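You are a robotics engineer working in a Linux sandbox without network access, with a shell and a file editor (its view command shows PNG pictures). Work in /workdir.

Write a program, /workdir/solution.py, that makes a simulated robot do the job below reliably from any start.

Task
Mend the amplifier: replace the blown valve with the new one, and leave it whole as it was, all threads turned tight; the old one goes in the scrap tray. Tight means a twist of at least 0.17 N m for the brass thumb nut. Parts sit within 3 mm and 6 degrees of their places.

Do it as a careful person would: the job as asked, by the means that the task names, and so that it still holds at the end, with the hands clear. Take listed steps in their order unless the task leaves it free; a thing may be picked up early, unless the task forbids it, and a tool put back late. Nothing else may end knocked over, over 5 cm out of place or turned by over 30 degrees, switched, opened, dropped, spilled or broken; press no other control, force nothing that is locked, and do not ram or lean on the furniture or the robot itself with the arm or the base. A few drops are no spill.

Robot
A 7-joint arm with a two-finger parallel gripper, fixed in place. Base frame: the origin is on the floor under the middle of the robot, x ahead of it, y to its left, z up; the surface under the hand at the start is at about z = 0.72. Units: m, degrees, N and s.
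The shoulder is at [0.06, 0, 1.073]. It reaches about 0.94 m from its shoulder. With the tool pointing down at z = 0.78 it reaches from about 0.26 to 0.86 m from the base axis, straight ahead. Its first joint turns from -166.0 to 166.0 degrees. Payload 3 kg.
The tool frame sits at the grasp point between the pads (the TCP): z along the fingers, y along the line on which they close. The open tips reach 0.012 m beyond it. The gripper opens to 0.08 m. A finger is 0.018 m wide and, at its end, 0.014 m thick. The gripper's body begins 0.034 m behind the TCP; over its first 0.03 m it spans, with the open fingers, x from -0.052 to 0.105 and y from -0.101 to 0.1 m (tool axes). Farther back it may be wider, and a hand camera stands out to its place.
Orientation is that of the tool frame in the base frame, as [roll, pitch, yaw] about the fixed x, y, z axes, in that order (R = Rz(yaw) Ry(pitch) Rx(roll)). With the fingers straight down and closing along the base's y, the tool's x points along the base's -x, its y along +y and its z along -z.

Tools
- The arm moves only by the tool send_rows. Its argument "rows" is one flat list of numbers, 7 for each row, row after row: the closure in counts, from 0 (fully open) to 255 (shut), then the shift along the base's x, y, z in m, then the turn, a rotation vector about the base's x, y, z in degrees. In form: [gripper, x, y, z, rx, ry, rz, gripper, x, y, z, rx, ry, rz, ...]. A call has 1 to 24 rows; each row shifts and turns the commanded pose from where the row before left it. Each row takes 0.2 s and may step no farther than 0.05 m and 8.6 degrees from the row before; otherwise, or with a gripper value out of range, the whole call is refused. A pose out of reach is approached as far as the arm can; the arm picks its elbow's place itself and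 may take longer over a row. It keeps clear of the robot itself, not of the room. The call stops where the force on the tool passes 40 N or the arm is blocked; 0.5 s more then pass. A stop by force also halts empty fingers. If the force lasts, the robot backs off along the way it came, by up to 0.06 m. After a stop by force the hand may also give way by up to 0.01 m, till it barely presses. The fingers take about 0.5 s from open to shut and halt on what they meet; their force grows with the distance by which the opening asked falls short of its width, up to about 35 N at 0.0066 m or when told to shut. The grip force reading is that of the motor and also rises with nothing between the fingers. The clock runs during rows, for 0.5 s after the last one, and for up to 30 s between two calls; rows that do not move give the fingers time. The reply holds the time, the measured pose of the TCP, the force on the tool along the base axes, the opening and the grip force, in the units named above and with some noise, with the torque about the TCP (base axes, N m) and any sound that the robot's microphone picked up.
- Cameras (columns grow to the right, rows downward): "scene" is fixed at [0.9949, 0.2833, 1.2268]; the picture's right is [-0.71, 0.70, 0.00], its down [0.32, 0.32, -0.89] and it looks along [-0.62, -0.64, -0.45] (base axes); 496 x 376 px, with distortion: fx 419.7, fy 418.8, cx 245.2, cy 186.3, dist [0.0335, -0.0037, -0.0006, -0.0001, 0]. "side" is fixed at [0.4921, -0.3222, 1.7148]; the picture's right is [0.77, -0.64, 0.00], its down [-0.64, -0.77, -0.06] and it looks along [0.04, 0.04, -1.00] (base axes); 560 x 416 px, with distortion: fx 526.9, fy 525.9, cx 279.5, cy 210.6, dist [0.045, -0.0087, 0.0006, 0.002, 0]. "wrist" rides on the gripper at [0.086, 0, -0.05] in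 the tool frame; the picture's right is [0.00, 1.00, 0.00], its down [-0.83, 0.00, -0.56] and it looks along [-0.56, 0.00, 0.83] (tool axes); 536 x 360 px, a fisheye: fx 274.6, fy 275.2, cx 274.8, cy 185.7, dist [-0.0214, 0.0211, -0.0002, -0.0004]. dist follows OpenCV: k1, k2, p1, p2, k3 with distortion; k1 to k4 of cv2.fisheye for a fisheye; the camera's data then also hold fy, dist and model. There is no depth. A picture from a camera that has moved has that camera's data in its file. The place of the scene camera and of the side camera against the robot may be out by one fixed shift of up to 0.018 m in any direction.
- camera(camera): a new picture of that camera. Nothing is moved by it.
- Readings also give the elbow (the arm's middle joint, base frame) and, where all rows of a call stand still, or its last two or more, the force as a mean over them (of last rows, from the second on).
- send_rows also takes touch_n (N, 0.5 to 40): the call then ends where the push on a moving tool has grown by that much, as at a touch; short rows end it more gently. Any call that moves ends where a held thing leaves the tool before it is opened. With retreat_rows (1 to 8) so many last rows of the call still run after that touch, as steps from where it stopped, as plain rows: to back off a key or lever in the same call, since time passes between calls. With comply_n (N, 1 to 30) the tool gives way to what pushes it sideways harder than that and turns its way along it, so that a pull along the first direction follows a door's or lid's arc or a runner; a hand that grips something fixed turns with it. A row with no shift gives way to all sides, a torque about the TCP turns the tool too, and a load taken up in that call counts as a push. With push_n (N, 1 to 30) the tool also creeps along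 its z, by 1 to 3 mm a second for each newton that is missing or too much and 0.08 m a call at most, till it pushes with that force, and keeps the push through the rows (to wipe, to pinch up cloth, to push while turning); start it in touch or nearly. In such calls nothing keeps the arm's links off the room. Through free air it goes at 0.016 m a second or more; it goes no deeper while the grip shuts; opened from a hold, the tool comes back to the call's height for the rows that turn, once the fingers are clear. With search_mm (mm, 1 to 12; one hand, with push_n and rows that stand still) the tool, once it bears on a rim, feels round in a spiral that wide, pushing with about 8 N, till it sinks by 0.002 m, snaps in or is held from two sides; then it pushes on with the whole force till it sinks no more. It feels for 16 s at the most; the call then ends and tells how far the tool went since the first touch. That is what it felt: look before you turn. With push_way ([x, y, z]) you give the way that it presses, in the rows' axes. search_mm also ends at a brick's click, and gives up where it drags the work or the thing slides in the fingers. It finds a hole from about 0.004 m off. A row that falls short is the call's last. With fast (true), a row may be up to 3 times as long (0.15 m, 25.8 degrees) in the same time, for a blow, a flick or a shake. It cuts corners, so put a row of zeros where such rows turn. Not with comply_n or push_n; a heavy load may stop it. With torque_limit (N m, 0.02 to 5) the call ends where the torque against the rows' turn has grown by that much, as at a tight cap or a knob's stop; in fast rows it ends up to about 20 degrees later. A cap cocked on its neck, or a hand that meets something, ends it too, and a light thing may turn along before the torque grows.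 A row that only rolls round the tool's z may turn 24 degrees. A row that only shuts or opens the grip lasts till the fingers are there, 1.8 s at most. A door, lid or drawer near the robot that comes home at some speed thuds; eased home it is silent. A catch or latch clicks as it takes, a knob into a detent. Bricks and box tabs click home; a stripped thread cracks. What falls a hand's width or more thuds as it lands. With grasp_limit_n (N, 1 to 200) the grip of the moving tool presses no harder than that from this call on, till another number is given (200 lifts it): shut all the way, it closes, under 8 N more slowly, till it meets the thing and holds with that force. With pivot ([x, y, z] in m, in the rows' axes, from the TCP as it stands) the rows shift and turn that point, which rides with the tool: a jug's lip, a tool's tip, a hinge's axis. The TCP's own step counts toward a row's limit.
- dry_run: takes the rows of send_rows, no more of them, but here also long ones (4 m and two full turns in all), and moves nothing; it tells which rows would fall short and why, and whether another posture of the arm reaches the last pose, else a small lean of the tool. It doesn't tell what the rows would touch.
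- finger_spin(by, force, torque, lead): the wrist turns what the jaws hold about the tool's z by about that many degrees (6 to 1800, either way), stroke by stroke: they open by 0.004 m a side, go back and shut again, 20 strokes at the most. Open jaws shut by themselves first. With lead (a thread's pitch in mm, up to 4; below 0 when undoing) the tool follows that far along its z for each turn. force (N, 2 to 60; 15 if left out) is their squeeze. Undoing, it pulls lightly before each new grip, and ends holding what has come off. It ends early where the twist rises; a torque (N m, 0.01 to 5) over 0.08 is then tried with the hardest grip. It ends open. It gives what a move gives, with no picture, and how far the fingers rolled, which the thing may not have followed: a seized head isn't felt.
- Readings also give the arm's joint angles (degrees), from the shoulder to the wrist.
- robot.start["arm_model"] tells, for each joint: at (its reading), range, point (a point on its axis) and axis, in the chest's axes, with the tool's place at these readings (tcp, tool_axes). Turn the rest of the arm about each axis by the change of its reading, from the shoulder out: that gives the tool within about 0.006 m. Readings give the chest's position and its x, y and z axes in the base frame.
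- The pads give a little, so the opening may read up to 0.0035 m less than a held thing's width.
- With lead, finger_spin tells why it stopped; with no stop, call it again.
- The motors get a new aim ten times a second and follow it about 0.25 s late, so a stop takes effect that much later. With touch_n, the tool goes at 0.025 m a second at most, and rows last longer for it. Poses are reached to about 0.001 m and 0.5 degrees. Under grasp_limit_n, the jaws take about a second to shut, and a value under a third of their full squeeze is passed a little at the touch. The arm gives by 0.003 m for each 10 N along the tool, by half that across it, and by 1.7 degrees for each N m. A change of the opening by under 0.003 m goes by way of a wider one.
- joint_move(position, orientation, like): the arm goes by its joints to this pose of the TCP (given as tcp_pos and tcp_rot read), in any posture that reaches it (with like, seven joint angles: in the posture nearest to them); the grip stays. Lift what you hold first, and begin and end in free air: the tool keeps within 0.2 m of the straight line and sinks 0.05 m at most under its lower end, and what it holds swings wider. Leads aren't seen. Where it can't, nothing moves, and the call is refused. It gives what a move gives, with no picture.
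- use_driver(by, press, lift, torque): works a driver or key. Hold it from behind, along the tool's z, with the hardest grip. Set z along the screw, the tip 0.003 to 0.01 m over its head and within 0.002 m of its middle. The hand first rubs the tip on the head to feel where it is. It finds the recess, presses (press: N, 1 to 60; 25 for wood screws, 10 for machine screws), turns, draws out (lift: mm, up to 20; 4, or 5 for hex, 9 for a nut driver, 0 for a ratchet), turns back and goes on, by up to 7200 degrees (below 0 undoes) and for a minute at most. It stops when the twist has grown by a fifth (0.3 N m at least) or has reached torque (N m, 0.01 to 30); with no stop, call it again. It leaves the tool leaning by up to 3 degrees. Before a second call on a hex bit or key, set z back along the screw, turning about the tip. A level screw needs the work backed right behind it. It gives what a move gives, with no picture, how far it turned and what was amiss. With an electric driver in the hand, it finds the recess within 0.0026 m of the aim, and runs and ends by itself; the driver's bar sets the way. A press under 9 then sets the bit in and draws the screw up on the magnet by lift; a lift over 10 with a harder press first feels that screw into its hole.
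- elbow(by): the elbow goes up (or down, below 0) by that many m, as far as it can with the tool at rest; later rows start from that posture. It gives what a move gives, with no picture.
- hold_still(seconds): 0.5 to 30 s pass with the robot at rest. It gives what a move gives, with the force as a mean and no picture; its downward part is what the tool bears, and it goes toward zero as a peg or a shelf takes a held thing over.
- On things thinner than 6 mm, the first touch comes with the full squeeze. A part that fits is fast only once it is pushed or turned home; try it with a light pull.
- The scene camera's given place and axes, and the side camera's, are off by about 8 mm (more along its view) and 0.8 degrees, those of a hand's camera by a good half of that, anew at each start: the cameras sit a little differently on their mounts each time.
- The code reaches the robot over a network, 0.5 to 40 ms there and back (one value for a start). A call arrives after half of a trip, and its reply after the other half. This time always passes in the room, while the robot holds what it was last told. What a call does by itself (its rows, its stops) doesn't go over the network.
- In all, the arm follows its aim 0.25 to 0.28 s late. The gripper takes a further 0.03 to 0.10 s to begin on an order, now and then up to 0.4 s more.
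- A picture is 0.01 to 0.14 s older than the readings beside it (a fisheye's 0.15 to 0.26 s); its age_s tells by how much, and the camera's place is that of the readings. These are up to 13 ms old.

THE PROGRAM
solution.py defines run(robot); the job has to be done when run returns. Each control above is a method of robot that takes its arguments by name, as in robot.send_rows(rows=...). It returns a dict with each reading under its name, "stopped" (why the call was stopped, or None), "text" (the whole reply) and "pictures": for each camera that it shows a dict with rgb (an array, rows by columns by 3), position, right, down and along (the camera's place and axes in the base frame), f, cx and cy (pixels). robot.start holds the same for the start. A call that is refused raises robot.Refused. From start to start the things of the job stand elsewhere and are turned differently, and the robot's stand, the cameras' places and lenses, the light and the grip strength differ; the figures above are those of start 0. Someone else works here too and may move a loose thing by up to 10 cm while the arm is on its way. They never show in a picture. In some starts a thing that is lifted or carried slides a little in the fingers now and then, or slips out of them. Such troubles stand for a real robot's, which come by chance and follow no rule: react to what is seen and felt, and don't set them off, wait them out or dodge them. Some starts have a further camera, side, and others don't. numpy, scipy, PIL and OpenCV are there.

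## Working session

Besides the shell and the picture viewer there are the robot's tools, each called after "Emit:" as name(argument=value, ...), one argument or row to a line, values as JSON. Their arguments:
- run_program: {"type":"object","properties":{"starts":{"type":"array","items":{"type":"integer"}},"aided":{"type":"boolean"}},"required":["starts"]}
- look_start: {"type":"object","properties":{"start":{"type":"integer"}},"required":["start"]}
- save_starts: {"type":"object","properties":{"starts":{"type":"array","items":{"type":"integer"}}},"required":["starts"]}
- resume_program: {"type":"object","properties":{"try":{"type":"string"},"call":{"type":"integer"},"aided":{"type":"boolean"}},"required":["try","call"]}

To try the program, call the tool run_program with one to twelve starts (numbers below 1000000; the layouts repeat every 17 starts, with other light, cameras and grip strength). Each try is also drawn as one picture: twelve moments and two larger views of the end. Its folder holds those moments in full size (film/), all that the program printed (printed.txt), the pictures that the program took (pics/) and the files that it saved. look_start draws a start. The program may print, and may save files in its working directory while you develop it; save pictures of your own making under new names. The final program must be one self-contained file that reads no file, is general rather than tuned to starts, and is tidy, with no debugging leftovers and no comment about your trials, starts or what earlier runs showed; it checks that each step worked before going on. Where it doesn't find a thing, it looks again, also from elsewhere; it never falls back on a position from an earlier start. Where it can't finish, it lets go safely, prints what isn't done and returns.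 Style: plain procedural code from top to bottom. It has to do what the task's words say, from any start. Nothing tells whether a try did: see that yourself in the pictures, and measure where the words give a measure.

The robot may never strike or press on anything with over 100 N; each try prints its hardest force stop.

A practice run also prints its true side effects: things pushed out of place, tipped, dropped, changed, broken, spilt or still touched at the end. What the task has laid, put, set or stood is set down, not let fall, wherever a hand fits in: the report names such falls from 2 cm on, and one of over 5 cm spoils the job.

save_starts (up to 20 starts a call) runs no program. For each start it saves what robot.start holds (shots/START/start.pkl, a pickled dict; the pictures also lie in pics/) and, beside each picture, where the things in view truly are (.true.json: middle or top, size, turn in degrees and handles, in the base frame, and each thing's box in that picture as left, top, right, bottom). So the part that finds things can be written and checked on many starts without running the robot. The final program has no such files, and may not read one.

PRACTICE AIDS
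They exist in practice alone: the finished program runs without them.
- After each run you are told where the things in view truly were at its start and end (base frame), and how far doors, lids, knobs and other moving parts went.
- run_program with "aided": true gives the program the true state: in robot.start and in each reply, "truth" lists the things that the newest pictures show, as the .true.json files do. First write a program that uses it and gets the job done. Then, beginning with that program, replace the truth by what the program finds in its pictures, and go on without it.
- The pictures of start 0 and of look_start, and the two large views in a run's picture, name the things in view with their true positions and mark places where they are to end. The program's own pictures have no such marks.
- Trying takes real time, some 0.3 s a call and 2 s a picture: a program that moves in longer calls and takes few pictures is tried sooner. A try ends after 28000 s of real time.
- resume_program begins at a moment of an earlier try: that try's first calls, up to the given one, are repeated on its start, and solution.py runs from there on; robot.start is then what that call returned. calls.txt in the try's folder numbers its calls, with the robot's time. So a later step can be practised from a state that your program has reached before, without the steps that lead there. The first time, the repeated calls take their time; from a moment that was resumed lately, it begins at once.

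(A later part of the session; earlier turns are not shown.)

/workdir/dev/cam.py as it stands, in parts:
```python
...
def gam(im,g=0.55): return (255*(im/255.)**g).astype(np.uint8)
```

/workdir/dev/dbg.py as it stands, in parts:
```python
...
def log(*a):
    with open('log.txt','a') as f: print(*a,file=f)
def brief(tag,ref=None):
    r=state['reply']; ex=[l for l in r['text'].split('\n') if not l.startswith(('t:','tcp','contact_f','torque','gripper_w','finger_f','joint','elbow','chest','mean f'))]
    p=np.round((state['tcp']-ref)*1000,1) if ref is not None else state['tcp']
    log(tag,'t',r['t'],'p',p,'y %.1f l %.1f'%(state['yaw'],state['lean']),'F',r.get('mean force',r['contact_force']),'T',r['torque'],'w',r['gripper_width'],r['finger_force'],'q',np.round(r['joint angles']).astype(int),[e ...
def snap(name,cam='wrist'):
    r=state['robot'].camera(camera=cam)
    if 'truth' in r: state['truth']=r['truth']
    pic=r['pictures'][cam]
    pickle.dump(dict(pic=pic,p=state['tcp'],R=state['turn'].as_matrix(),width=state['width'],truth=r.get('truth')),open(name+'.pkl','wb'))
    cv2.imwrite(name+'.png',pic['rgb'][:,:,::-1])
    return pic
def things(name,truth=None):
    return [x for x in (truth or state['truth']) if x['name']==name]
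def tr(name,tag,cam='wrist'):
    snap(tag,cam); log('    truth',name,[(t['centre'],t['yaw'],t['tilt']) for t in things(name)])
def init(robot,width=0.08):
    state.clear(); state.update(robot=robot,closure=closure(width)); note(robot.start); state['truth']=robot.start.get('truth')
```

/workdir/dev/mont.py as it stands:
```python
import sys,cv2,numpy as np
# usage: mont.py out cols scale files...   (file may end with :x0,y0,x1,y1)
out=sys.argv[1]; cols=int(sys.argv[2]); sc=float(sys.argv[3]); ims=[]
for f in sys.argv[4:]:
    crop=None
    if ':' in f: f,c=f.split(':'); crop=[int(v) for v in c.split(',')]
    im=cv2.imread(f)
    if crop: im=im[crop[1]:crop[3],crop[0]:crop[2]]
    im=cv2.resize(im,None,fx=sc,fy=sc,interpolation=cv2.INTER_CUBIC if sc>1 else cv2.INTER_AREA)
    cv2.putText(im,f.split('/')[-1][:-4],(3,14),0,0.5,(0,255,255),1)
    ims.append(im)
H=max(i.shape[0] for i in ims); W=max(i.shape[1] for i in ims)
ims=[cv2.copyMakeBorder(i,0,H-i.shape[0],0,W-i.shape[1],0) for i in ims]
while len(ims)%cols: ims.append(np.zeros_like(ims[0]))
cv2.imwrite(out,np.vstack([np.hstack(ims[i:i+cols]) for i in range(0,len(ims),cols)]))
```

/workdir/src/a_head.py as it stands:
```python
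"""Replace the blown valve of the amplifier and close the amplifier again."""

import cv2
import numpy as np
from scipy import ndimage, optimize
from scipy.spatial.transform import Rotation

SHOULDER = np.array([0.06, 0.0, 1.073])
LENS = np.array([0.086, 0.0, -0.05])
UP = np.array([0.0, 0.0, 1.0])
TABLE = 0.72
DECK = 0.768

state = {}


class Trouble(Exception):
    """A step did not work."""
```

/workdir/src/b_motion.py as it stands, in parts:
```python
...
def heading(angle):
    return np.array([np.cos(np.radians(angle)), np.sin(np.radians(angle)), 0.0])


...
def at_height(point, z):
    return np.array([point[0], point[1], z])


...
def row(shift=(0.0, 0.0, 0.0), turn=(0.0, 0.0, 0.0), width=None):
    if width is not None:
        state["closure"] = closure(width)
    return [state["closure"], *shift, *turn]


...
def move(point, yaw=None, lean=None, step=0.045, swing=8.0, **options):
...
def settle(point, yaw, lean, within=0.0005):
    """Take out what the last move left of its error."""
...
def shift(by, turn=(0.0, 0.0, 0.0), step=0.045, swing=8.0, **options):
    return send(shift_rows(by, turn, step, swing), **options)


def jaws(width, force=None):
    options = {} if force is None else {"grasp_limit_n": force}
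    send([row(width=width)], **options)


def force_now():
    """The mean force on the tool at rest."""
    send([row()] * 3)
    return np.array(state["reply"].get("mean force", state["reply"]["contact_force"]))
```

View /tmp/m.png

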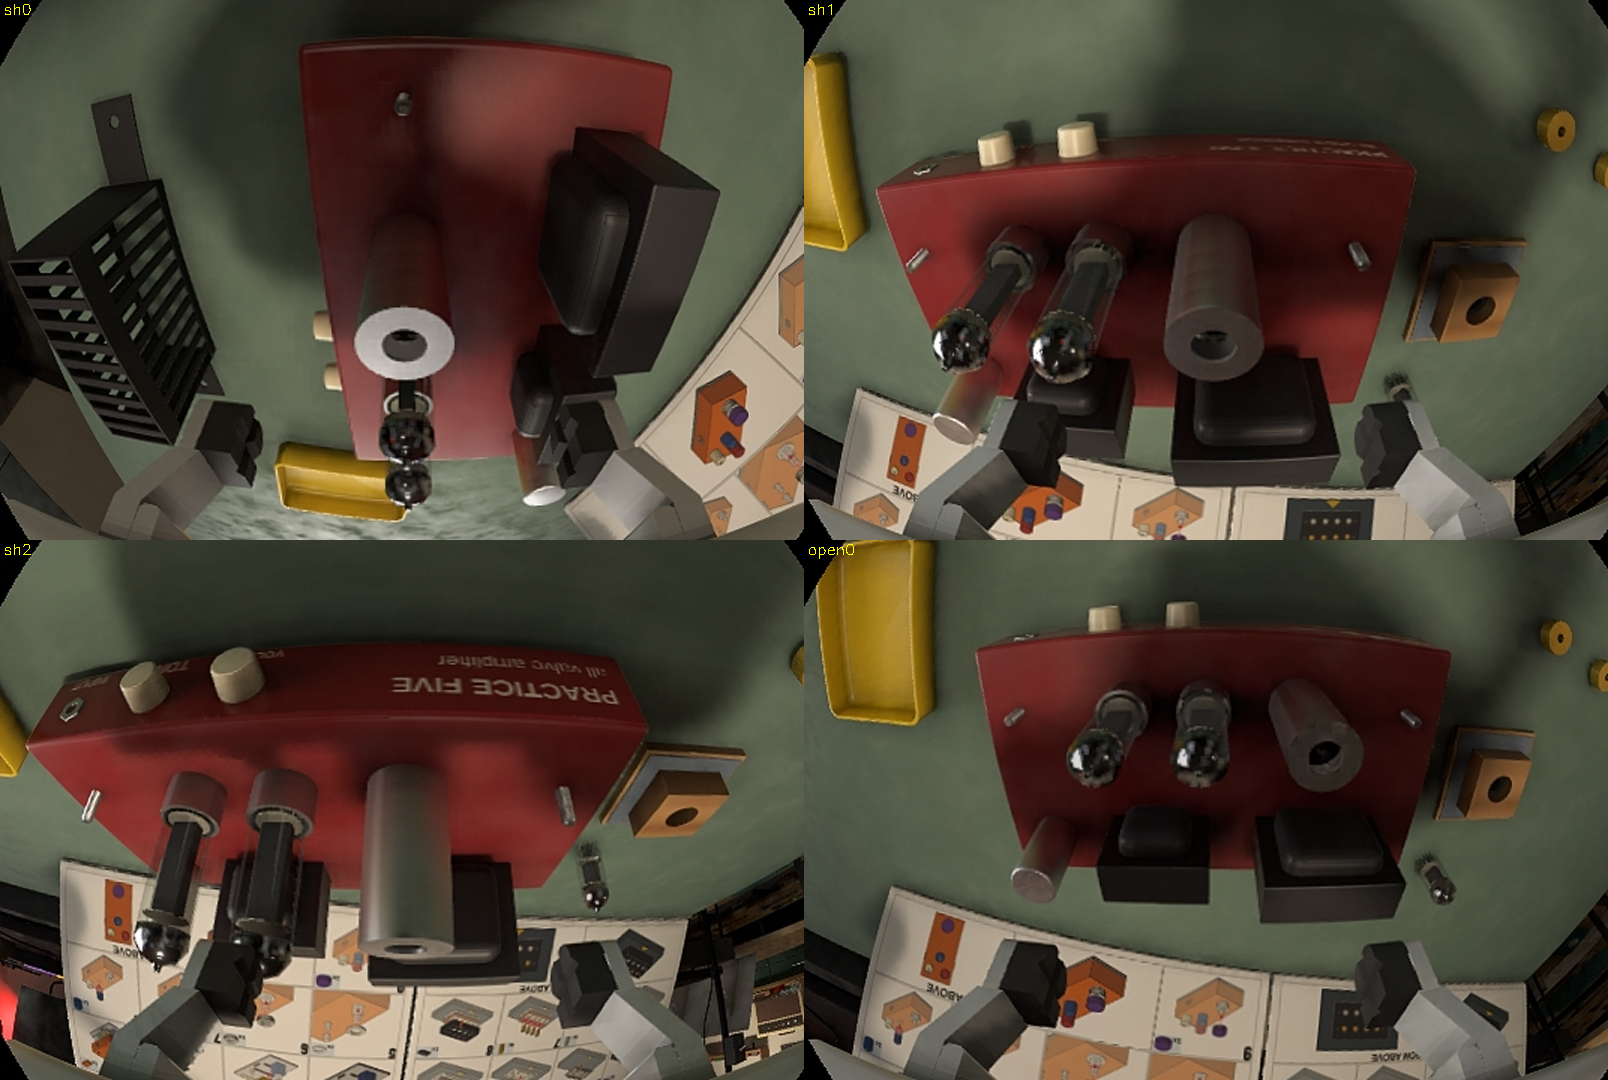

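```bash
cd /workdir; cat > dev/e11.py <<'EOF'
def run(robot):
    init(robot); t0=time.time()
    c=np.array([0.591,-0.2385,0]); ayaw=-76
    A=lambda x,y,z: c+x*heading(ayaw)+y*heading(ayaw+90)+z*UP
    S=A(-0.044,0,0.817)
    row(width=0.05)
    move(S+0.03*UP,ayaw,0); settle(S+0.03*UP,ayaw,0); snap('s0')
    move(S,touch_n=4); settle(S,ayaw,0); force_now(); brief('at',S)
    jaws(0); force_now(); brief('grip',S); snap('s1')
    for i in range(6):
        shift((0,0,0.001)); F=force_now(); brief('pull',S)
        if F[2]<-8: break
    tr('valve shield','s2')
    if F[2]<-8:
        settle(S,ayaw,0); force_now(); brief('back',S)
        for i in range(8):
            shift((0,0,0),(0,0,5),torque_limit=0.15); force_now(); brief('ccw',S)
            if abs(state['reply']['torque'][2])>0.15: break
        tr('valve shield','s3')
        for i in range(6):
            shift((0,0,0.001)); F=force_now(); brief('pull',S)
            if F[2]<-8: break
        tr('valve shield','s4')
    if F[2]>-8:
        for i in range(8):
            shift((0,0,0.002)); F=force_now(); brief('pull',S)
            if F[2]<-12: break
        tr('valve shield','s5'); log(things('blown valve'))
EOF
cat src/a_head.py src/b_motion.py dev/dbg.py dev/e11.py > solution.py
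```

```text
(no output)
```

Emit:
resume_program(
  try="012_start0",
  call=151,
  aided=true,
)

```text
start 0: the program ran to its end; ended at 281 s after 45 calls; force stops 0; side effects: va shield is still touched; picture: runs/013_start0/film.png
truly, at the start (base frame, m): practice amplifier middle [0.621, -0.231, 0.775], turned -76.0 degrees; valve cage middle [0.592, -0.238, 0.812], turned -76.0 degrees; tall output valve middle [0.593, -0.242, 0.807], turned -76.0 degrees; tall output valve middle [0.602, -0.281, 0.807], turned -76.0 degrees; new valve middle [0.684, -0.026, 0.748], turned -18.0 degrees; valve shield middle [0.581, -0.195, 0.799], turned -76.0 degrees; brass thumb nut middle [0.566, -0.135, 0.777], turned -76.0 degrees; brass thumb nut middle [0.617, -0.341, 0.777], turned -76.0 degrees; blown valve middle [0.581, -0.195, 0.797], turned -76.0 degrees; scrap tray top [0.587, -0.484, 0.724], turned 3.0 degrees
truly, at the end (base frame, m): practice amplifier middle [0.62, -0.231, 0.775], turned -76.0 degrees; valve cage middle [0.427, -0.279, 0.764], turned -76.0 degrees; tall output valve middle [0.592, -0.242, 0.807], turned -76.0 degrees; tall output valve middle [0.601, -0.281, 0.807], turned -76.0 degrees; new valve middle [0.684, -0.026, 0.748], turned -18.0 degrees; valve shield middle [0.58, -0.196, 0.821], turned -76.0 degrees; brass thumb nut middle [0.47, -0.016, 0.727], turned 99.0 degrees; brass thumb nut middle [0.471, 0.055, 0.727], turned -11.0 degrees; blown valve middle [0.58, -0.196, 0.797], turned -76.0 degrees; scrap tray top [0.587, -0.484, 0.724], turned 3.0 degrees; spare valve holder middle [0.594, -0.016, 0.733], turned -74.0 degrees; scrap tray middle [0.587, -0.484, 0.734], turned 3.0 degrees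; pedal leaflet middle [0.954, -0.32, 0.853], turned -90.0 degrees; boom microphone middle [0.83, -0.47, 1.007], turned 90.0 degrees
```

```bash
cd /workdir; cat runs/013_start0/log.txt; python dev/mont.py /tmp/m.png 2 1.3 runs/013_start0/s0.png runs/013_start0/s1.png runs/013_start0/s2.png runs/013_start0/s5.png
```

```text
at t 251.8 p [-0.4  0.3  0.4] y -75.9 l 0.1 F [-0.12, 0.15, -0.07] T [0.01, -0.04, -0.04] w 0.0501 0.1 q [  8  29 -27 125  26  31  37] 
grip t 253.9 p [-0.3  0.3  0.4] y -75.9 l 0.0 F [0.27, 0.0, 0.18] T [-0.01, -0.02, 0.05] w 0.0296 35.4 q [  8  29 -27 125  26  31  37] 
pull t 255.9 p [-0.3  0.4  1.5] y -75.9 l 0.1 F [0.15, -0.21, 0.35] T [0.0, 0.0, 0.0] w 0.0296 34.6 q [  8  29 -28 125  26  31  38] 
pull t 257.8 p [-0.4  0.4  1.5] y -75.9 l 0.1 F [0.02, 0.02, 0.41] T [0.01, -0.01, -0.02] w 0.0296 35.4 q [  8  29 -28 125  26  31  38] 
pull t 259.7 p [-0.5 -0.1  2.8] y -75.9 l 0.1 F [-0.07, 0.06, -0.22] T [-0.03, 0.04, 0.0] w 0.0296 34.8 q [  8  29 -28 125  26  32  38] 
pull t 261.6 p [-0.5  0.   4. ] y -75.9 l 0.1 F [-0.06, 0.11, -0.03] T [-0.03, -0.01, -0.03] w 0.0296 35.0 q [  8  29 -28 125  26  32  38] 
pull t 263.5 p [-0.6  0.   4.6] y -75.9 l 0.1 F [-0.1, -0.24, -0.38] T [0.03, -0.01, 0.0] w 0.0296 34.5 q [  9  29 -28 125  25  32  38] 
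pull t 265.4 p [-0.6  0.1  5.5] y -75.9 l 0.1 F [0.29, -0.39, 0.04] T [-0.02, -0.01, -0.01] w 0.0296 35.0 q [  9  28 -28 125  25  32  38] 
    truth valve shield [([0.58, -0.196, 0.804], -76.0, 0)]
pull t 267.4 p [-0.5  0.1  7.8] y -75.9 l 0.1 F [0.15, -0.04, -0.42] T [0.0, -0.01, -0.01] w 0.0296 35.1 q [  9  28 -28 125  25  32  38] 
pull t 269.3 p [-0.6  0.2  9.8] y -75.9 l 0.1 F [0.3, -0.08, -0.03] T [0.01, -0.03, -0.01] w 0.0296 35.2 q [  9  28 -28 125  25  32  38] 
pull t 271.2 p [-0.6  0.1 12. ] y -75.9 l 0.1 F [-0.25, -0.05, -0.22] T [-0.03, 0.01, 0.0] w 0.0296 34.7 q [  9  28 -28 125  25  32  38] 
pull t 273.1 p [-0.5  0.  14.3] y -75.9 l 0.1 F [-0.23, 0.23, -0.39] T [0.01, 0.01, -0.02] w 0.0296 35.3 q [  9  27 -29 125  24  33  38] 
pull t 275.1 p [-0.7 -0.1 16. ] y -75.9 l 0.1 F [0.22, -0.05, -0.11] T [0.0, 0.0, 0.01] w 0.0296 35.3 q [  9  27 -29 125  24  33  39] 
pull t 277.0 p [-0.8  0.  18. ] y -75.9 l 0.1 F [-0.1, -0.01, -0.03] T [-0.02, 0.0, -0.01] w 0.0296 34.7 q [  9  27 -29 125  24  33  39] 
pull t 278.9 p [-0.8  0.  20.1] y -75.9 l 0.1 F [0.01, -0.13, -0.03] T [-0.04, -0.02, -0.04] w 0.0296 34.8 q [ 10  27 -29 125  24  33  39] 
pull t 280.8 p [-0.8 -0.2 22.1] y -75.9 l 0.1 F [0.15, -0.05, -0.52] T [0.01, -0.01, 0.0] w 0.0296 35.3 q [ 10  26 -29 125  23  33  39] 
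    truth valve shield [([0.58, -0.196, 0.821], -76.0, 0)]
[{'name': 'blown valve', 'centre': [0.58, -0.196, 0.797], 'size': [0.022, 0.022, 0.056], 'yaw': -76.0, 'tilt': 0, 'foot_top_z': [0.769, 0.825]}]
```

View /tmp/m.png

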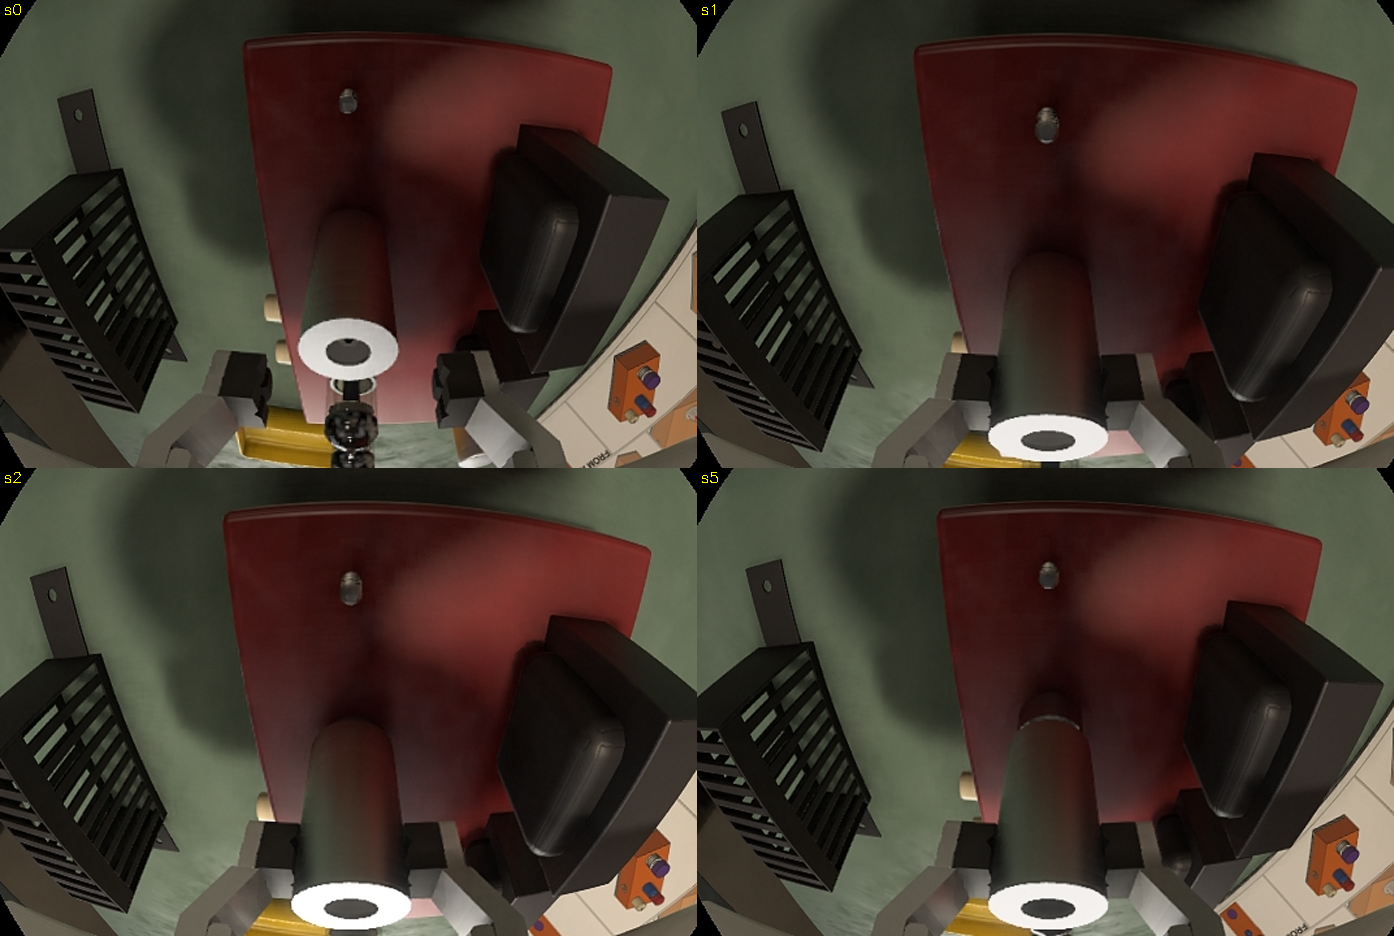

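```bash
cd /workdir; tail -3 runs/013_start0/calls.txt; cat > dev/e12.py <<'EOF'
def touch_down(depth,force=2.0,step=0.0012):
    return not shift((0,0,-depth),step=step,touch_n=force)
def run(robot):
    init(robot); t0=time.time()
    c=np.array([0.591,-0.2385,0]); ayaw=-76
    A=lambda x,y,z: c+x*heading(ayaw)+y*heading(ayaw+90)+z*UP
    S=A(-0.044,0,0.817)
    row(width=0.05)
    move(S+0.03*UP,ayaw,0); settle(S+0.03*UP,ayaw,0)
    move(S,touch_n=4); settle(S,ayaw,0)
    jaws(0); shift((0,0,0.07),step=0.007); brief('up',S); snap('a0')
    spot=np.array([0.50,-0.11,0])
    move(at_height(spot,0.89)); move(at_height(spot,0.776)); touch_down(0.012); brief('down'); jaws(0.06); shift((0,0,0.06)); tr('valve shield','a1')
    for k,y in enumerate((0,90,180)):
        move(at_height(spot,0.87),ayaw+y,0); move(at_height(spot,0.86),ayaw+y,-10); snap('sh%d'%k); move(at_height(spot,0.88),ayaw+y,0)
    move(A(-0.044,0,0.88),ayaw,0); move(A(-0.044,0,0.845),ayaw,0); snap('b0')
    move(A(-0.044,0,0.865),ayaw,0); move(A(-0.044,0,0.865),ayaw+90,0); snap('b1')
    move(A(-0.044,-0.02,0.85),ayaw+90,-25); snap('b2')
    move(A(-0.044,0,0.875),ayaw+90,0); move(A(-0.044,0,0.875),ayaw+180,0); snap('b3')
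    move(A(-0.044,0,0.875),ayaw+225,0); snap('b4')
    move(A(-0.044,0,0.875),ayaw,0)
    V=A(-0.044,0,0.813); row(width=0.045)
    move(V+0.03*UP,ayaw,0); settle(V+0.03*UP,ayaw,0); move(V,touch_n=4); settle(V,ayaw,0); force_now(); brief('at',V)
    jaws(0,15); force_now(); brief('grip',V); snap('c0')
    for i in range(14):
        shift((0,0,0.0012)); F=force_now(); brief('pull',V)
        if F[2]<-14: break
    tr('blown valve','c1')
EOF
cat src/a_head.py src/b_motion.py dev/dbg.py dev/e12.py > solution.py
```

```text
194 279.7 s send_rows
195 280.8 s send_rows
196 280.9 s camera
```

Emit:
resume_program(
  try="012_start0",
  call=151,
  aided=true,
)

```text
start 0: the program ran to its end; ended at 340 s after 85 calls; force stops 0; side effects: va blown is still touched; picture: runs/014_start0/film.png
truly, at the start (base frame, m): practice amplifier middle [0.621, -0.231, 0.775], turned -76.0 degrees; valve cage middle [0.592, -0.238, 0.812], turned -76.0 degrees; tall output valve middle [0.593, -0.242, 0.807], turned -76.0 degrees; tall output valve middle [0.602, -0.281, 0.807], turned -76.0 degrees; new valve middle [0.684, -0.026, 0.748], turned -18.0 degrees; valve shield middle [0.581, -0.195, 0.799], turned -76.0 degrees; brass thumb nut middle [0.566, -0.135, 0.777], turned -76.0 degrees; brass thumb nut middle [0.617, -0.341, 0.777], turned -76.0 degrees; blown valve middle [0.581, -0.195, 0.797], turned -76.0 degrees; scrap tray top [0.587, -0.484, 0.724], turned 3.0 degrees
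truly, at the end (base frame, m): practice amplifier middle [0.62, -0.231, 0.775], turned -76.0 degrees; valve cage middle [0.427, -0.279, 0.764], turned -76.0 degrees; tall output valve middle [0.592, -0.242, 0.807], turned -76.0 degrees; tall output valve middle [0.601, -0.281, 0.807], turned -76.0 degrees; new valve middle [0.684, -0.026, 0.748], turned -18.0 degrees; valve shield middle [0.5, -0.11, 0.751], turned -76.0 degrees; brass thumb nut middle [0.47, -0.016, 0.727], turned 99.0 degrees; brass thumb nut middle [0.471, 0.055, 0.727], turned -11.0 degrees; blown valve middle [0.579, -0.195, 0.813], turned -76.0 degrees; scrap tray top [0.587, -0.484, 0.724], turned 3.0 degrees; spare valve holder middle [0.594, -0.016, 0.733], turned -74.0 degrees; scrap tray middle [0.587, -0.484, 0.734], turned 3.0 degrees; pedal leaflet middle [0.954, -0.32, 0.853], turned -90.0 degrees; boom microphone middle [0.83, -0.47, 1.007], turned 90.0 degrees
```

```bash
cd /workdir; cut -c1-150 runs/014_start0/log.txt; R=runs/014_start0; python dev/mont.py /tmp/m.png 3 1.0 $R/a0.png $R/sh0.png $R/sh1.png $R/sh2.png $R/b0.png $R/b1.png $R/b2.png $R/b3.png $R/b4.png $R/c0.png $R/c1.png
```

```text
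up t 254.6 p [-0.6  0.8 70.6] y -75.8 l 0.1 F [-0.2, -0.5, -0.3] T [0.0, 0.0, 0.03] w 0.0298 34.7 q [ 13  20 -33 126  18  38  43] ['heard: pop']
down t 259.5 p [ 0.5002 -0.1095  0.7691] y -75.9 l -0.1 F [0.0, -0.6, 0.5] T [0.0, 0.02, 0.0] w 0.0298 35.0 q [ 13  25 -21 142  32  16  38] ['stopped 
    truth valve shield [([0.5, -0.11, 0.751], -76.0, 0)]
at t 310.1 p [-0.4 -0.3  0.4] y -75.9 l 0.1 F [0.06, 0.19, -0.04] T [-0.01, -0.02, -0.01] w 0.0447 0.0 q [ 15  32 -34 124  33  33  33] 
grip t 313.4 p [-0.3 -0.2  0.2] y -75.9 l 0.1 F [0.27, -0.08, 0.06] T [0.01, 0.03, -0.01] w 0.0212 13.4 q [ 15  32 -34 124  33  33  33] 
pull t 315.4 p [-0.3 -0.2  0.3] y -75.9 l 0.1 F [0.42, -0.41, -3.04] T [-0.03, -0.01, -0.01] w 0.0212 12.8 q [ 15  32 -34 124  33  33  33] 
pull t 317.3 p [-0.3 -0.2  0.3] y -75.9 l 0.1 F [0.35, -0.19, -6.32] T [0.02, -0.04, -0.03] w 0.0212 12.5 q [ 15  32 -34 124  33  33  33] 
pull t 319.2 p [-0.3 -0.2  0.3] y -75.9 l 0.1 F [0.13, -0.37, -9.32] T [0.01, -0.05, -0.03] w 0.0212 13.1 q [ 15  32 -34 124  33  33  33] 
pull t 321.1 p [-0.4  0.   1.3] y -75.9 l 0.1 F [-0.15, -0.05, -9.98] T [0.02, -0.07, -0.02] w 0.0212 12.6 q [ 15  32 -34 124  33  33  33] 
pull t 323.1 p [-0.4 -0.3  2.2] y -75.9 l 0.1 F [-0.13, 0.04, -9.63] T [-0.01, -0.02, -0.02] w 0.0212 13.1 q [ 15  32 -34 124  32  33  33] 
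pull t 325.0 p [-0.2 -0.6  7.8] y -75.9 l 0.2 F [-2.76, 0.93, -0.75] T [0.03, 0.13, 0.01] w 0.0212 13.0 q [ 15  31 -34 124  32  34  33] ['heard: pop']
pull t 327.0 p [-0.2 -0.6  7.9] y -75.9 l 0.1 F [-0.04, -0.41, 0.56] T [-0.01, 0.0, 0.02] w 0.0212 12.9 q [ 15  31 -34 124  32  34  33] 
pull t 328.9 p [ 0.  -0.4  8.8] y -75.9 l 0.1 F [0.0, 0.09, -0.3] T [-0.01, -0.02, 0.02] w 0.0212 13.0 q [ 15  31 -34 124  32  34  34] 
pull t 330.9 p [-0.3 -0.4 10.8] y -75.9 l 0.1 F [0.09, -0.3, -0.25] T [0.03, 0.01, 0.01] w 0.0212 12.9 q [ 15  31 -35 124  32  34  34] 
pull t 332.8 p [-0.1 -0.4 11.8] y -75.9 l 0.1 F [0.09, -0.11, 0.06] T [0.0, -0.03, 0.03] w 0.0212 13.1 q [ 16  30 -35 124  31  34  34] 
pull t 334.7 p [-0.4 -0.6 12.7] y -75.9 l 0.1 F [-0.28, -0.08, 0.0] T [0.0, 0.0, 0.04] w 0.0212 12.8 q [ 16  30 -35 124  31  34  34] 
pull t 336.6 p [-0.3 -0.5 13.8] y -75.9 l 0.1 F [-0.04, 0.39, -0.15] T [0.02, 0.02, 0.0] w 0.0212 12.2 q [ 16  30 -35 124  31  34  34] 
pull t 338.5 p [-0.9  0.1 14.8] y -75.9 l 0.1 F [-0.21, 0.02, 0.08] T [-0.01, -0.02, 0.02] w 0.0212 12.9 q [ 16  30 -35 125  31  34  34] 
pull t 340.4 p [-0.9  0.1 16.3] y -75.9 l 0.1 F [0.09, -0.27, 0.09] T [0.01, 0.01, 0.03] w 0.0212 13.2 q [ 16  30 -35 125  31  34  34] 
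    truth blown valve [([0.579, -0.195, 0.813], -76.0, 0)]
```

View /tmp/m.png

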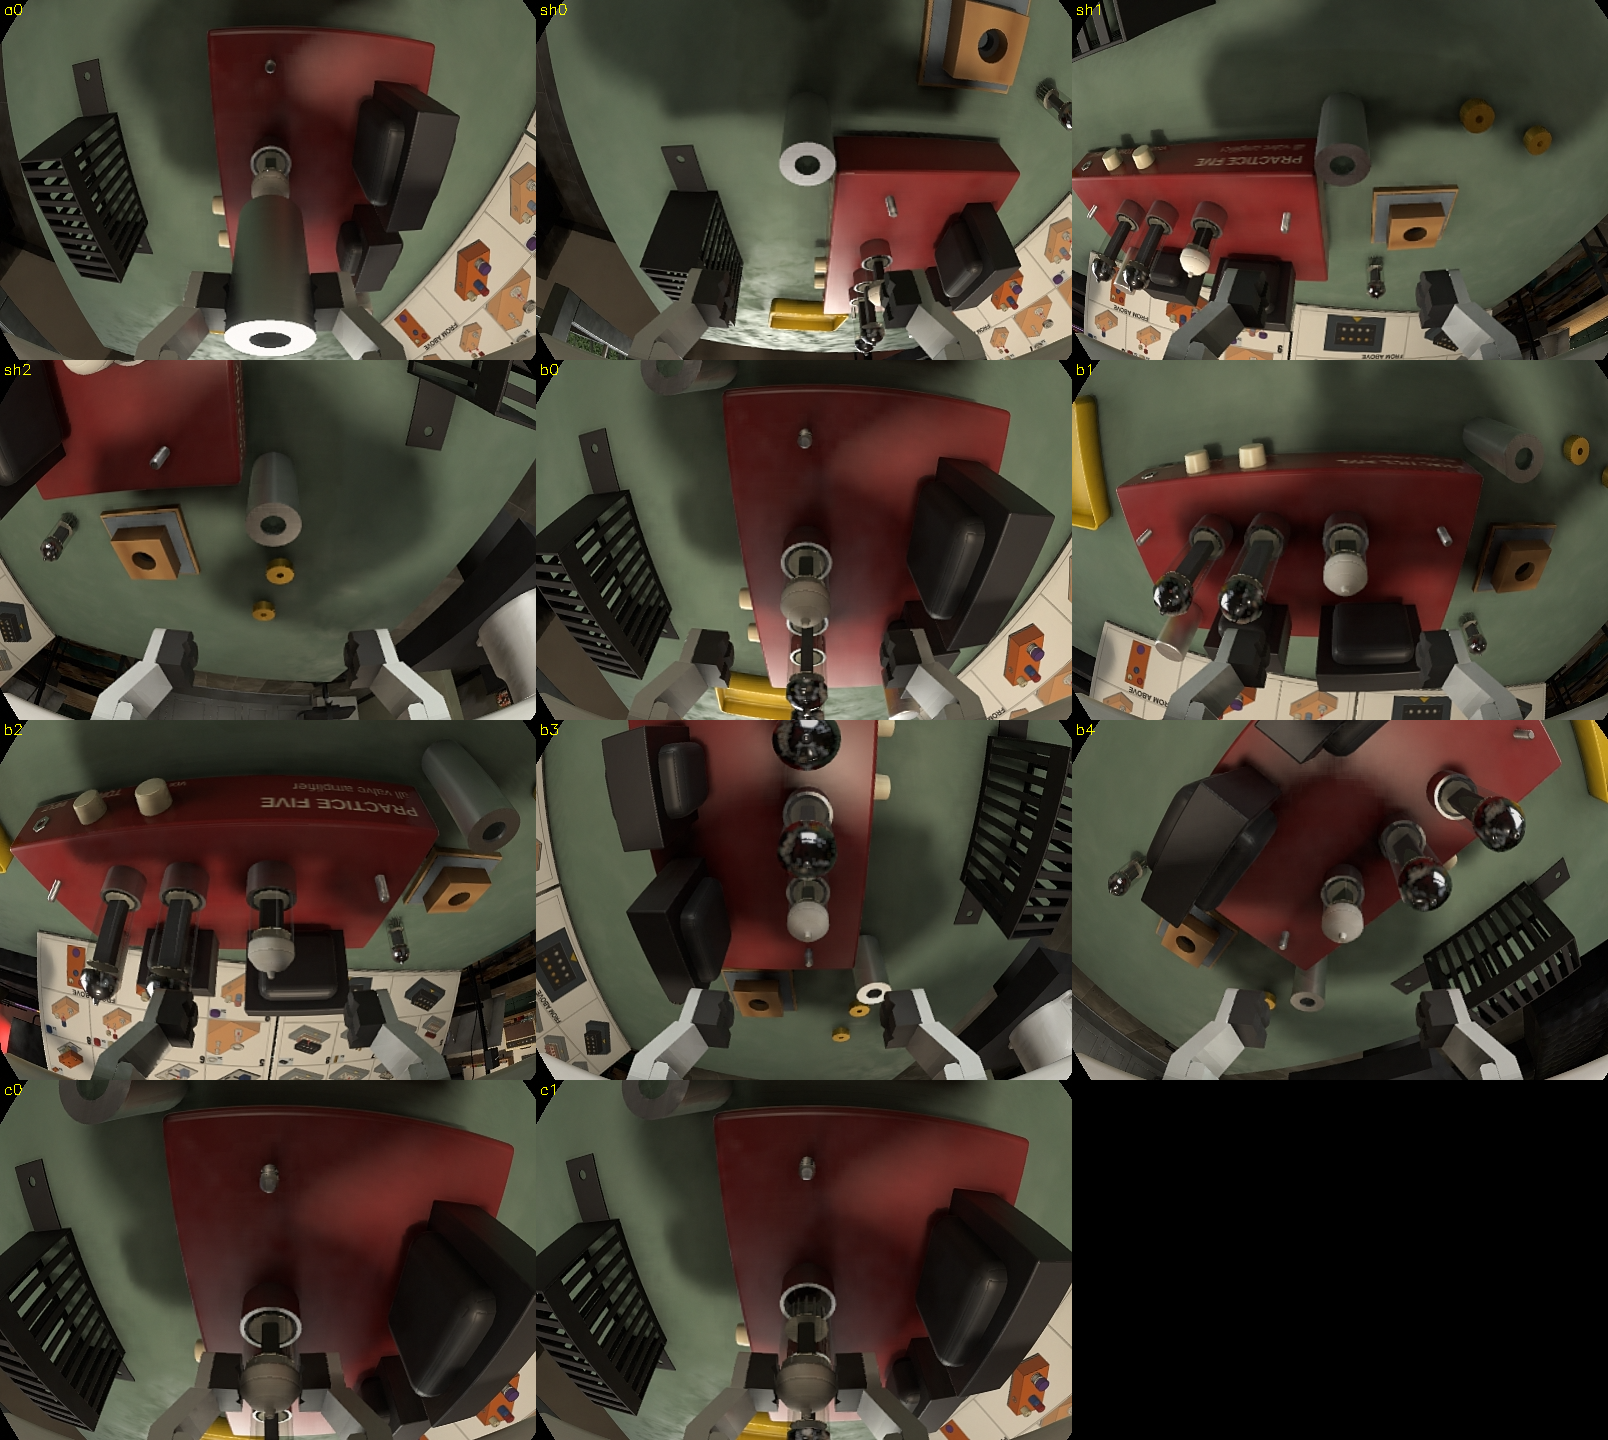

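```bash
cd /workdir; tail -3 runs/014_start0/calls.txt; cat > dev/e13.py <<'EOF'
def touch_down(depth,force=2.0,step=0.0012):
    return not shift((0,0,-depth),step=step,touch_n=force)
def run(robot):
    init(robot,0); t0=time.time()
    c=np.array([0.591,-0.2385,0]); ayaw=-76
    A=lambda x,y,z: c+x*heading(ayaw)+y*heading(ayaw+90)+z*UP
    shift((0,0,0.08),step=0.02); snap('a0')
    T=np.array([0.587,-0.484,0])
    move(at_height(T,0.91)); move(at_height(T,0.776)); snap('a1'); touch_down(0.014,1.5); brief('down'); jaws(0.04); shift((0,0,0.06)); tr('blown valve','a2')
    row(width=0.08); move(at_height(T,0.9))
    move(A(-0.044,0,0.90),ayaw,0); move(A(-0.044+0.06,0,0.87),ayaw,0); snap('b0')
    move(A(-0.044,0,0.87),ayaw,0); move(A(-0.044,0,0.82),ayaw,0); snap('b1')
    move(A(-0.044,0,0.87),ayaw,0); move(A(-0.044,0.08,0.87),ayaw+90,0); snap('b2')
    move(A(-0.044,0.04,0.87),ayaw+90,20); snap('b3')
    move(A(-0.044,0,0.875),ayaw+90,0); move(A(-0.044-0.08,0,0.87),ayaw+180,0); snap('b4')
    move(A(-0.044-0.08,0,0.84),ayaw+180,0); snap('b5')
    V=np.array([0.684,-0.026,0])
    move(at_height(V,0.88),ayaw+180,0)
    for k,y in enumerate((130,70,10,-50,-100)):
        move(at_height(V,0.86),y,0); move(at_height(V,0.80),y,0); snap('v%d'%k); move(at_height(V,0.86),y,0)
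    move(at_height(V,0.88),0,0)
EOF
cat src/a_head.py src/b_motion.py dev/dbg.py dev/e13.py > solution.py
```

```text
234 339.3 s send_rows
235 340.4 s send_rows
236 340.5 s camera
```

Emit:
resume_program(
  try="014_start0",
  call=236,
  aided=true,
)

```text
start 0: the program ran to its end; ended at 396 s after 48 calls; force stops 0; side effects: none; picture: runs/015_start0/film.png
truly, at the start (base frame, m): practice amplifier middle [0.621, -0.231, 0.775], turned -76.0 degrees; valve cage middle [0.592, -0.238, 0.812], turned -76.0 degrees; tall output valve middle [0.593, -0.242, 0.807], turned -76.0 degrees; tall output valve middle [0.602, -0.281, 0.807], turned -76.0 degrees; new valve middle [0.684, -0.026, 0.748], turned -18.0 degrees; valve shield middle [0.581, -0.195, 0.799], turned -76.0 degrees; brass thumb nut middle [0.566, -0.135, 0.777], turned -76.0 degrees; brass thumb nut middle [0.617, -0.341, 0.777], turned -76.0 degrees; blown valve middle [0.581, -0.195, 0.797], turned -76.0 degrees; scrap tray top [0.587, -0.484, 0.724], turned 3.0 degrees
truly, at the end (base frame, m): practice amplifier middle [0.62, -0.231, 0.775], turned -76.0 degrees; valve cage middle [0.427, -0.279, 0.764], turned -76.0 degrees; tall output valve middle [0.592, -0.242, 0.807], turned -76.0 degrees; tall output valve middle [0.601, -0.281, 0.807], turned -76.0 degrees; new valve middle [0.684, -0.026, 0.748], turned -18.0 degrees; valve shield middle [0.5, -0.11, 0.751], turned -76.0 degrees; brass thumb nut middle [0.47, -0.016, 0.727], turned 99.0 degrees; brass thumb nut middle [0.471, 0.055, 0.727], turned -11.0 degrees; blown valve middle [0.588, -0.484, 0.752], turned -76.0 degrees; scrap tray top [0.587, -0.484, 0.724], turned 3.0 degrees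; spare valve holder middle [0.594, -0.016, 0.733], turned -74.0 degrees; pickup leaflet middle [0.954, 0.105, 0.853], turned -90.0 degrees; pedal leaflet middle [0.954, -0.32, 0.853], turned -90.0 degrees
```

```bash
cd /workdir; cut -c1-190 runs/015_start0/log.txt; R=runs/015_start0; python dev/mont.py /tmp/m.png 3 1.0 $R/a0.png $R/a1.png $R/a2.png $R/b0.png $R/b1.png $R/b2.png $R/b3.png $R/b4.png $R/b5.png $R/v0.png $R/v1.png $R/v2.png
```

```text
down t 347.8 p [ 0.588  -0.4844  0.7684] y -75.9 l 0.1 F [0.3, -0.1, 0.4] T [-0.02, 0.01, 0.01] w 0.0213 12.5 q [-18  60 -32  81  37  50  15] ['stopped in row 9: the force on the tool change
    truth blown valve [([0.588, -0.484, 0.752], -76.0, 0)]
```

View /tmp/m.png

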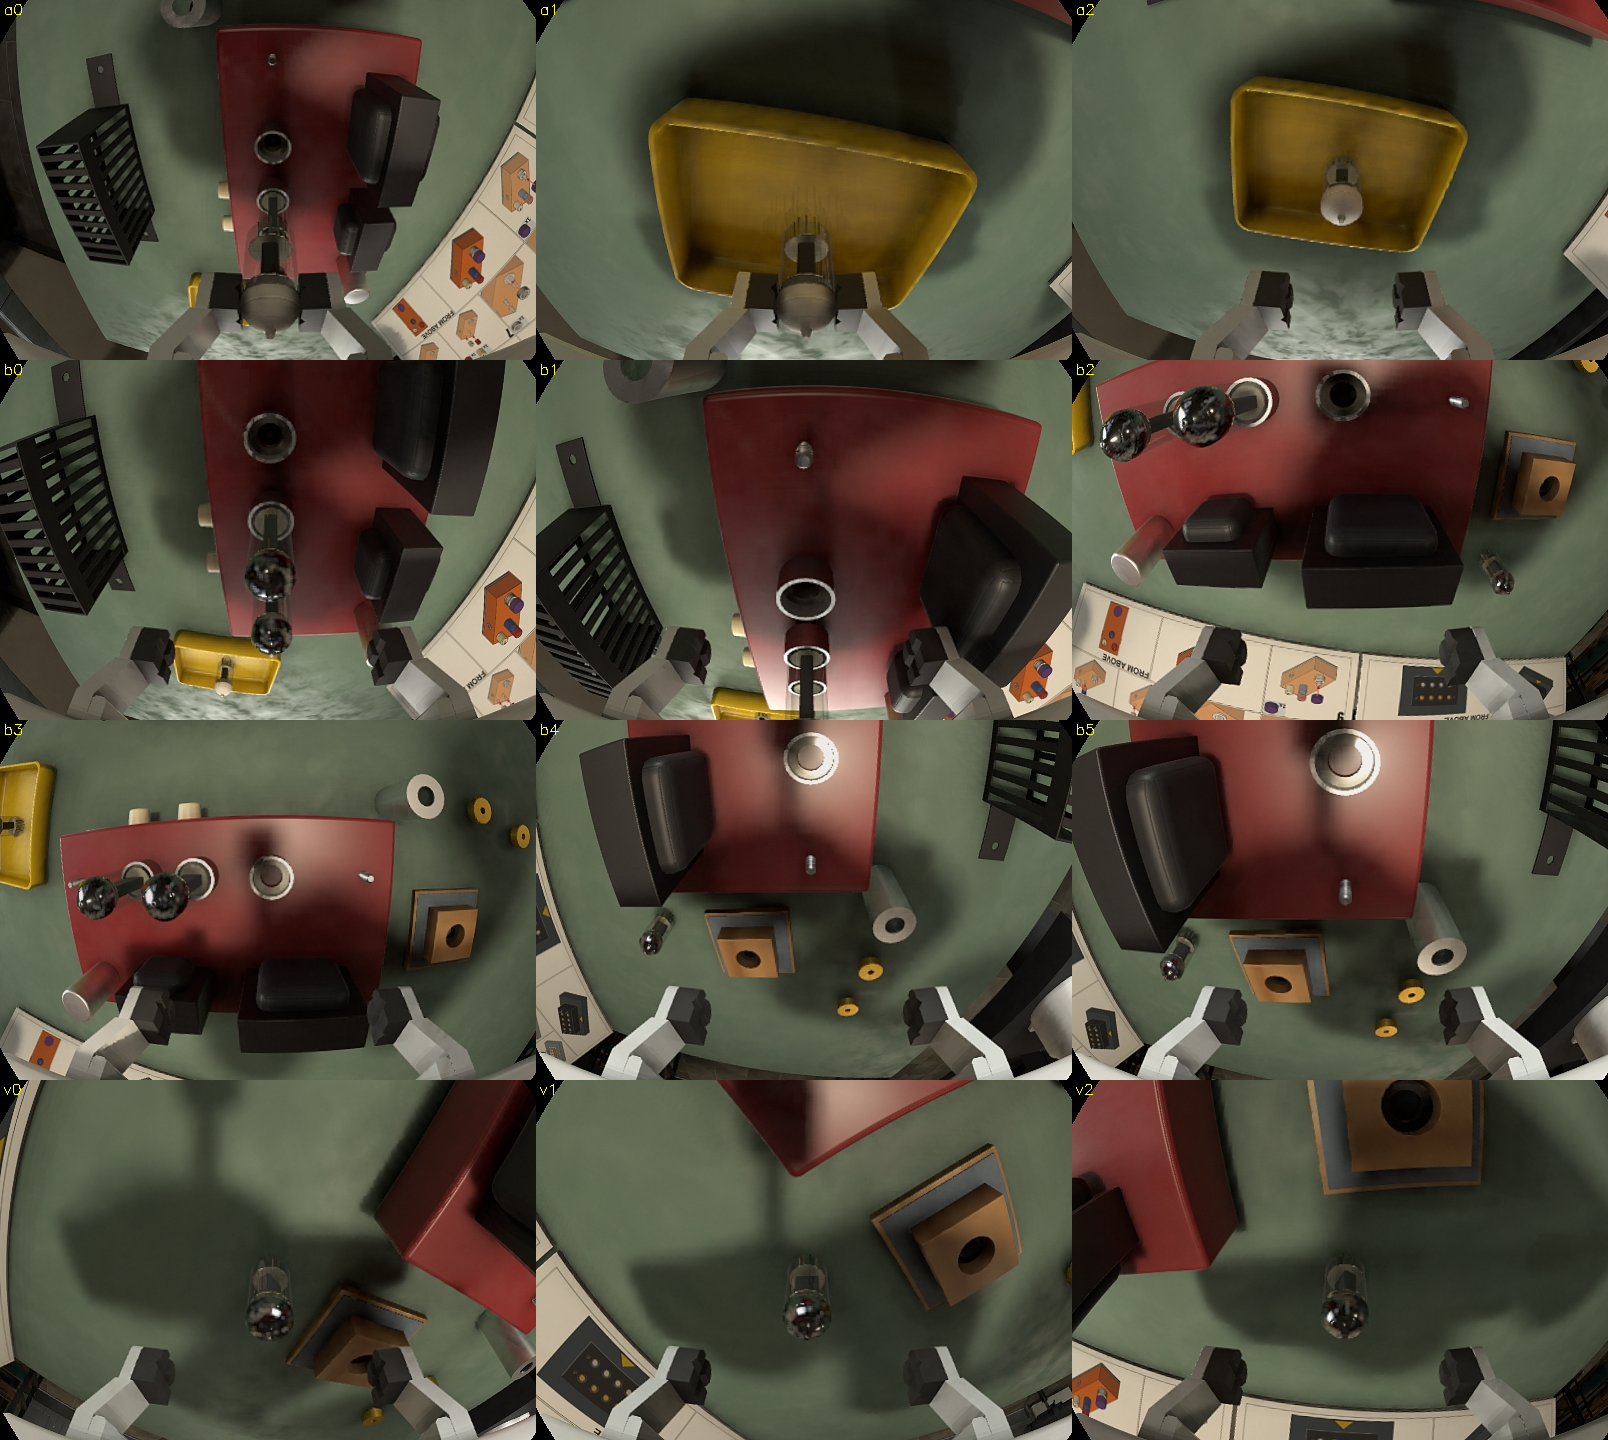

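```bash
cd /workdir; R=runs/015_start0; python - <<'EOF'
import sys; sys.path.insert(0,'dev')
from cam import *
R='runs/015_start0/'
ims=[]
for f,(x,y) in (('b0',(270,78)),('b2',(270,40)),('b3',(270,157)),('b4',(274,40)),('b5',(272,45)),('b1',(269,230)),('a0',(272,146))):
    im=cv2.imread(R+f+'.png'); y0=max(0,y-42); im=im[y0:y0+84,x-42:x+42]; ims.append(cv2.resize(gam(im,0.6),None,fx=4.5,fy=4.5,interpolation=cv2.INTER_CUBIC))
for f in ('v0','v1','v2','v3','v4'):
    im=cv2.imread(R+f+'.png'); im=im[168:252,229:313]; ims.append(cv2.resize(gam(im,0.55),None,fx=4.5,fy=4.5,interpolation=cv2.INTER_CUBIC))
cv2.imwrite('/tmp/m.png',np.vstack([np.hstack(ims[i:i+4]) for i in (0,4,8)]))
EOF
```

```text
(no output)
```

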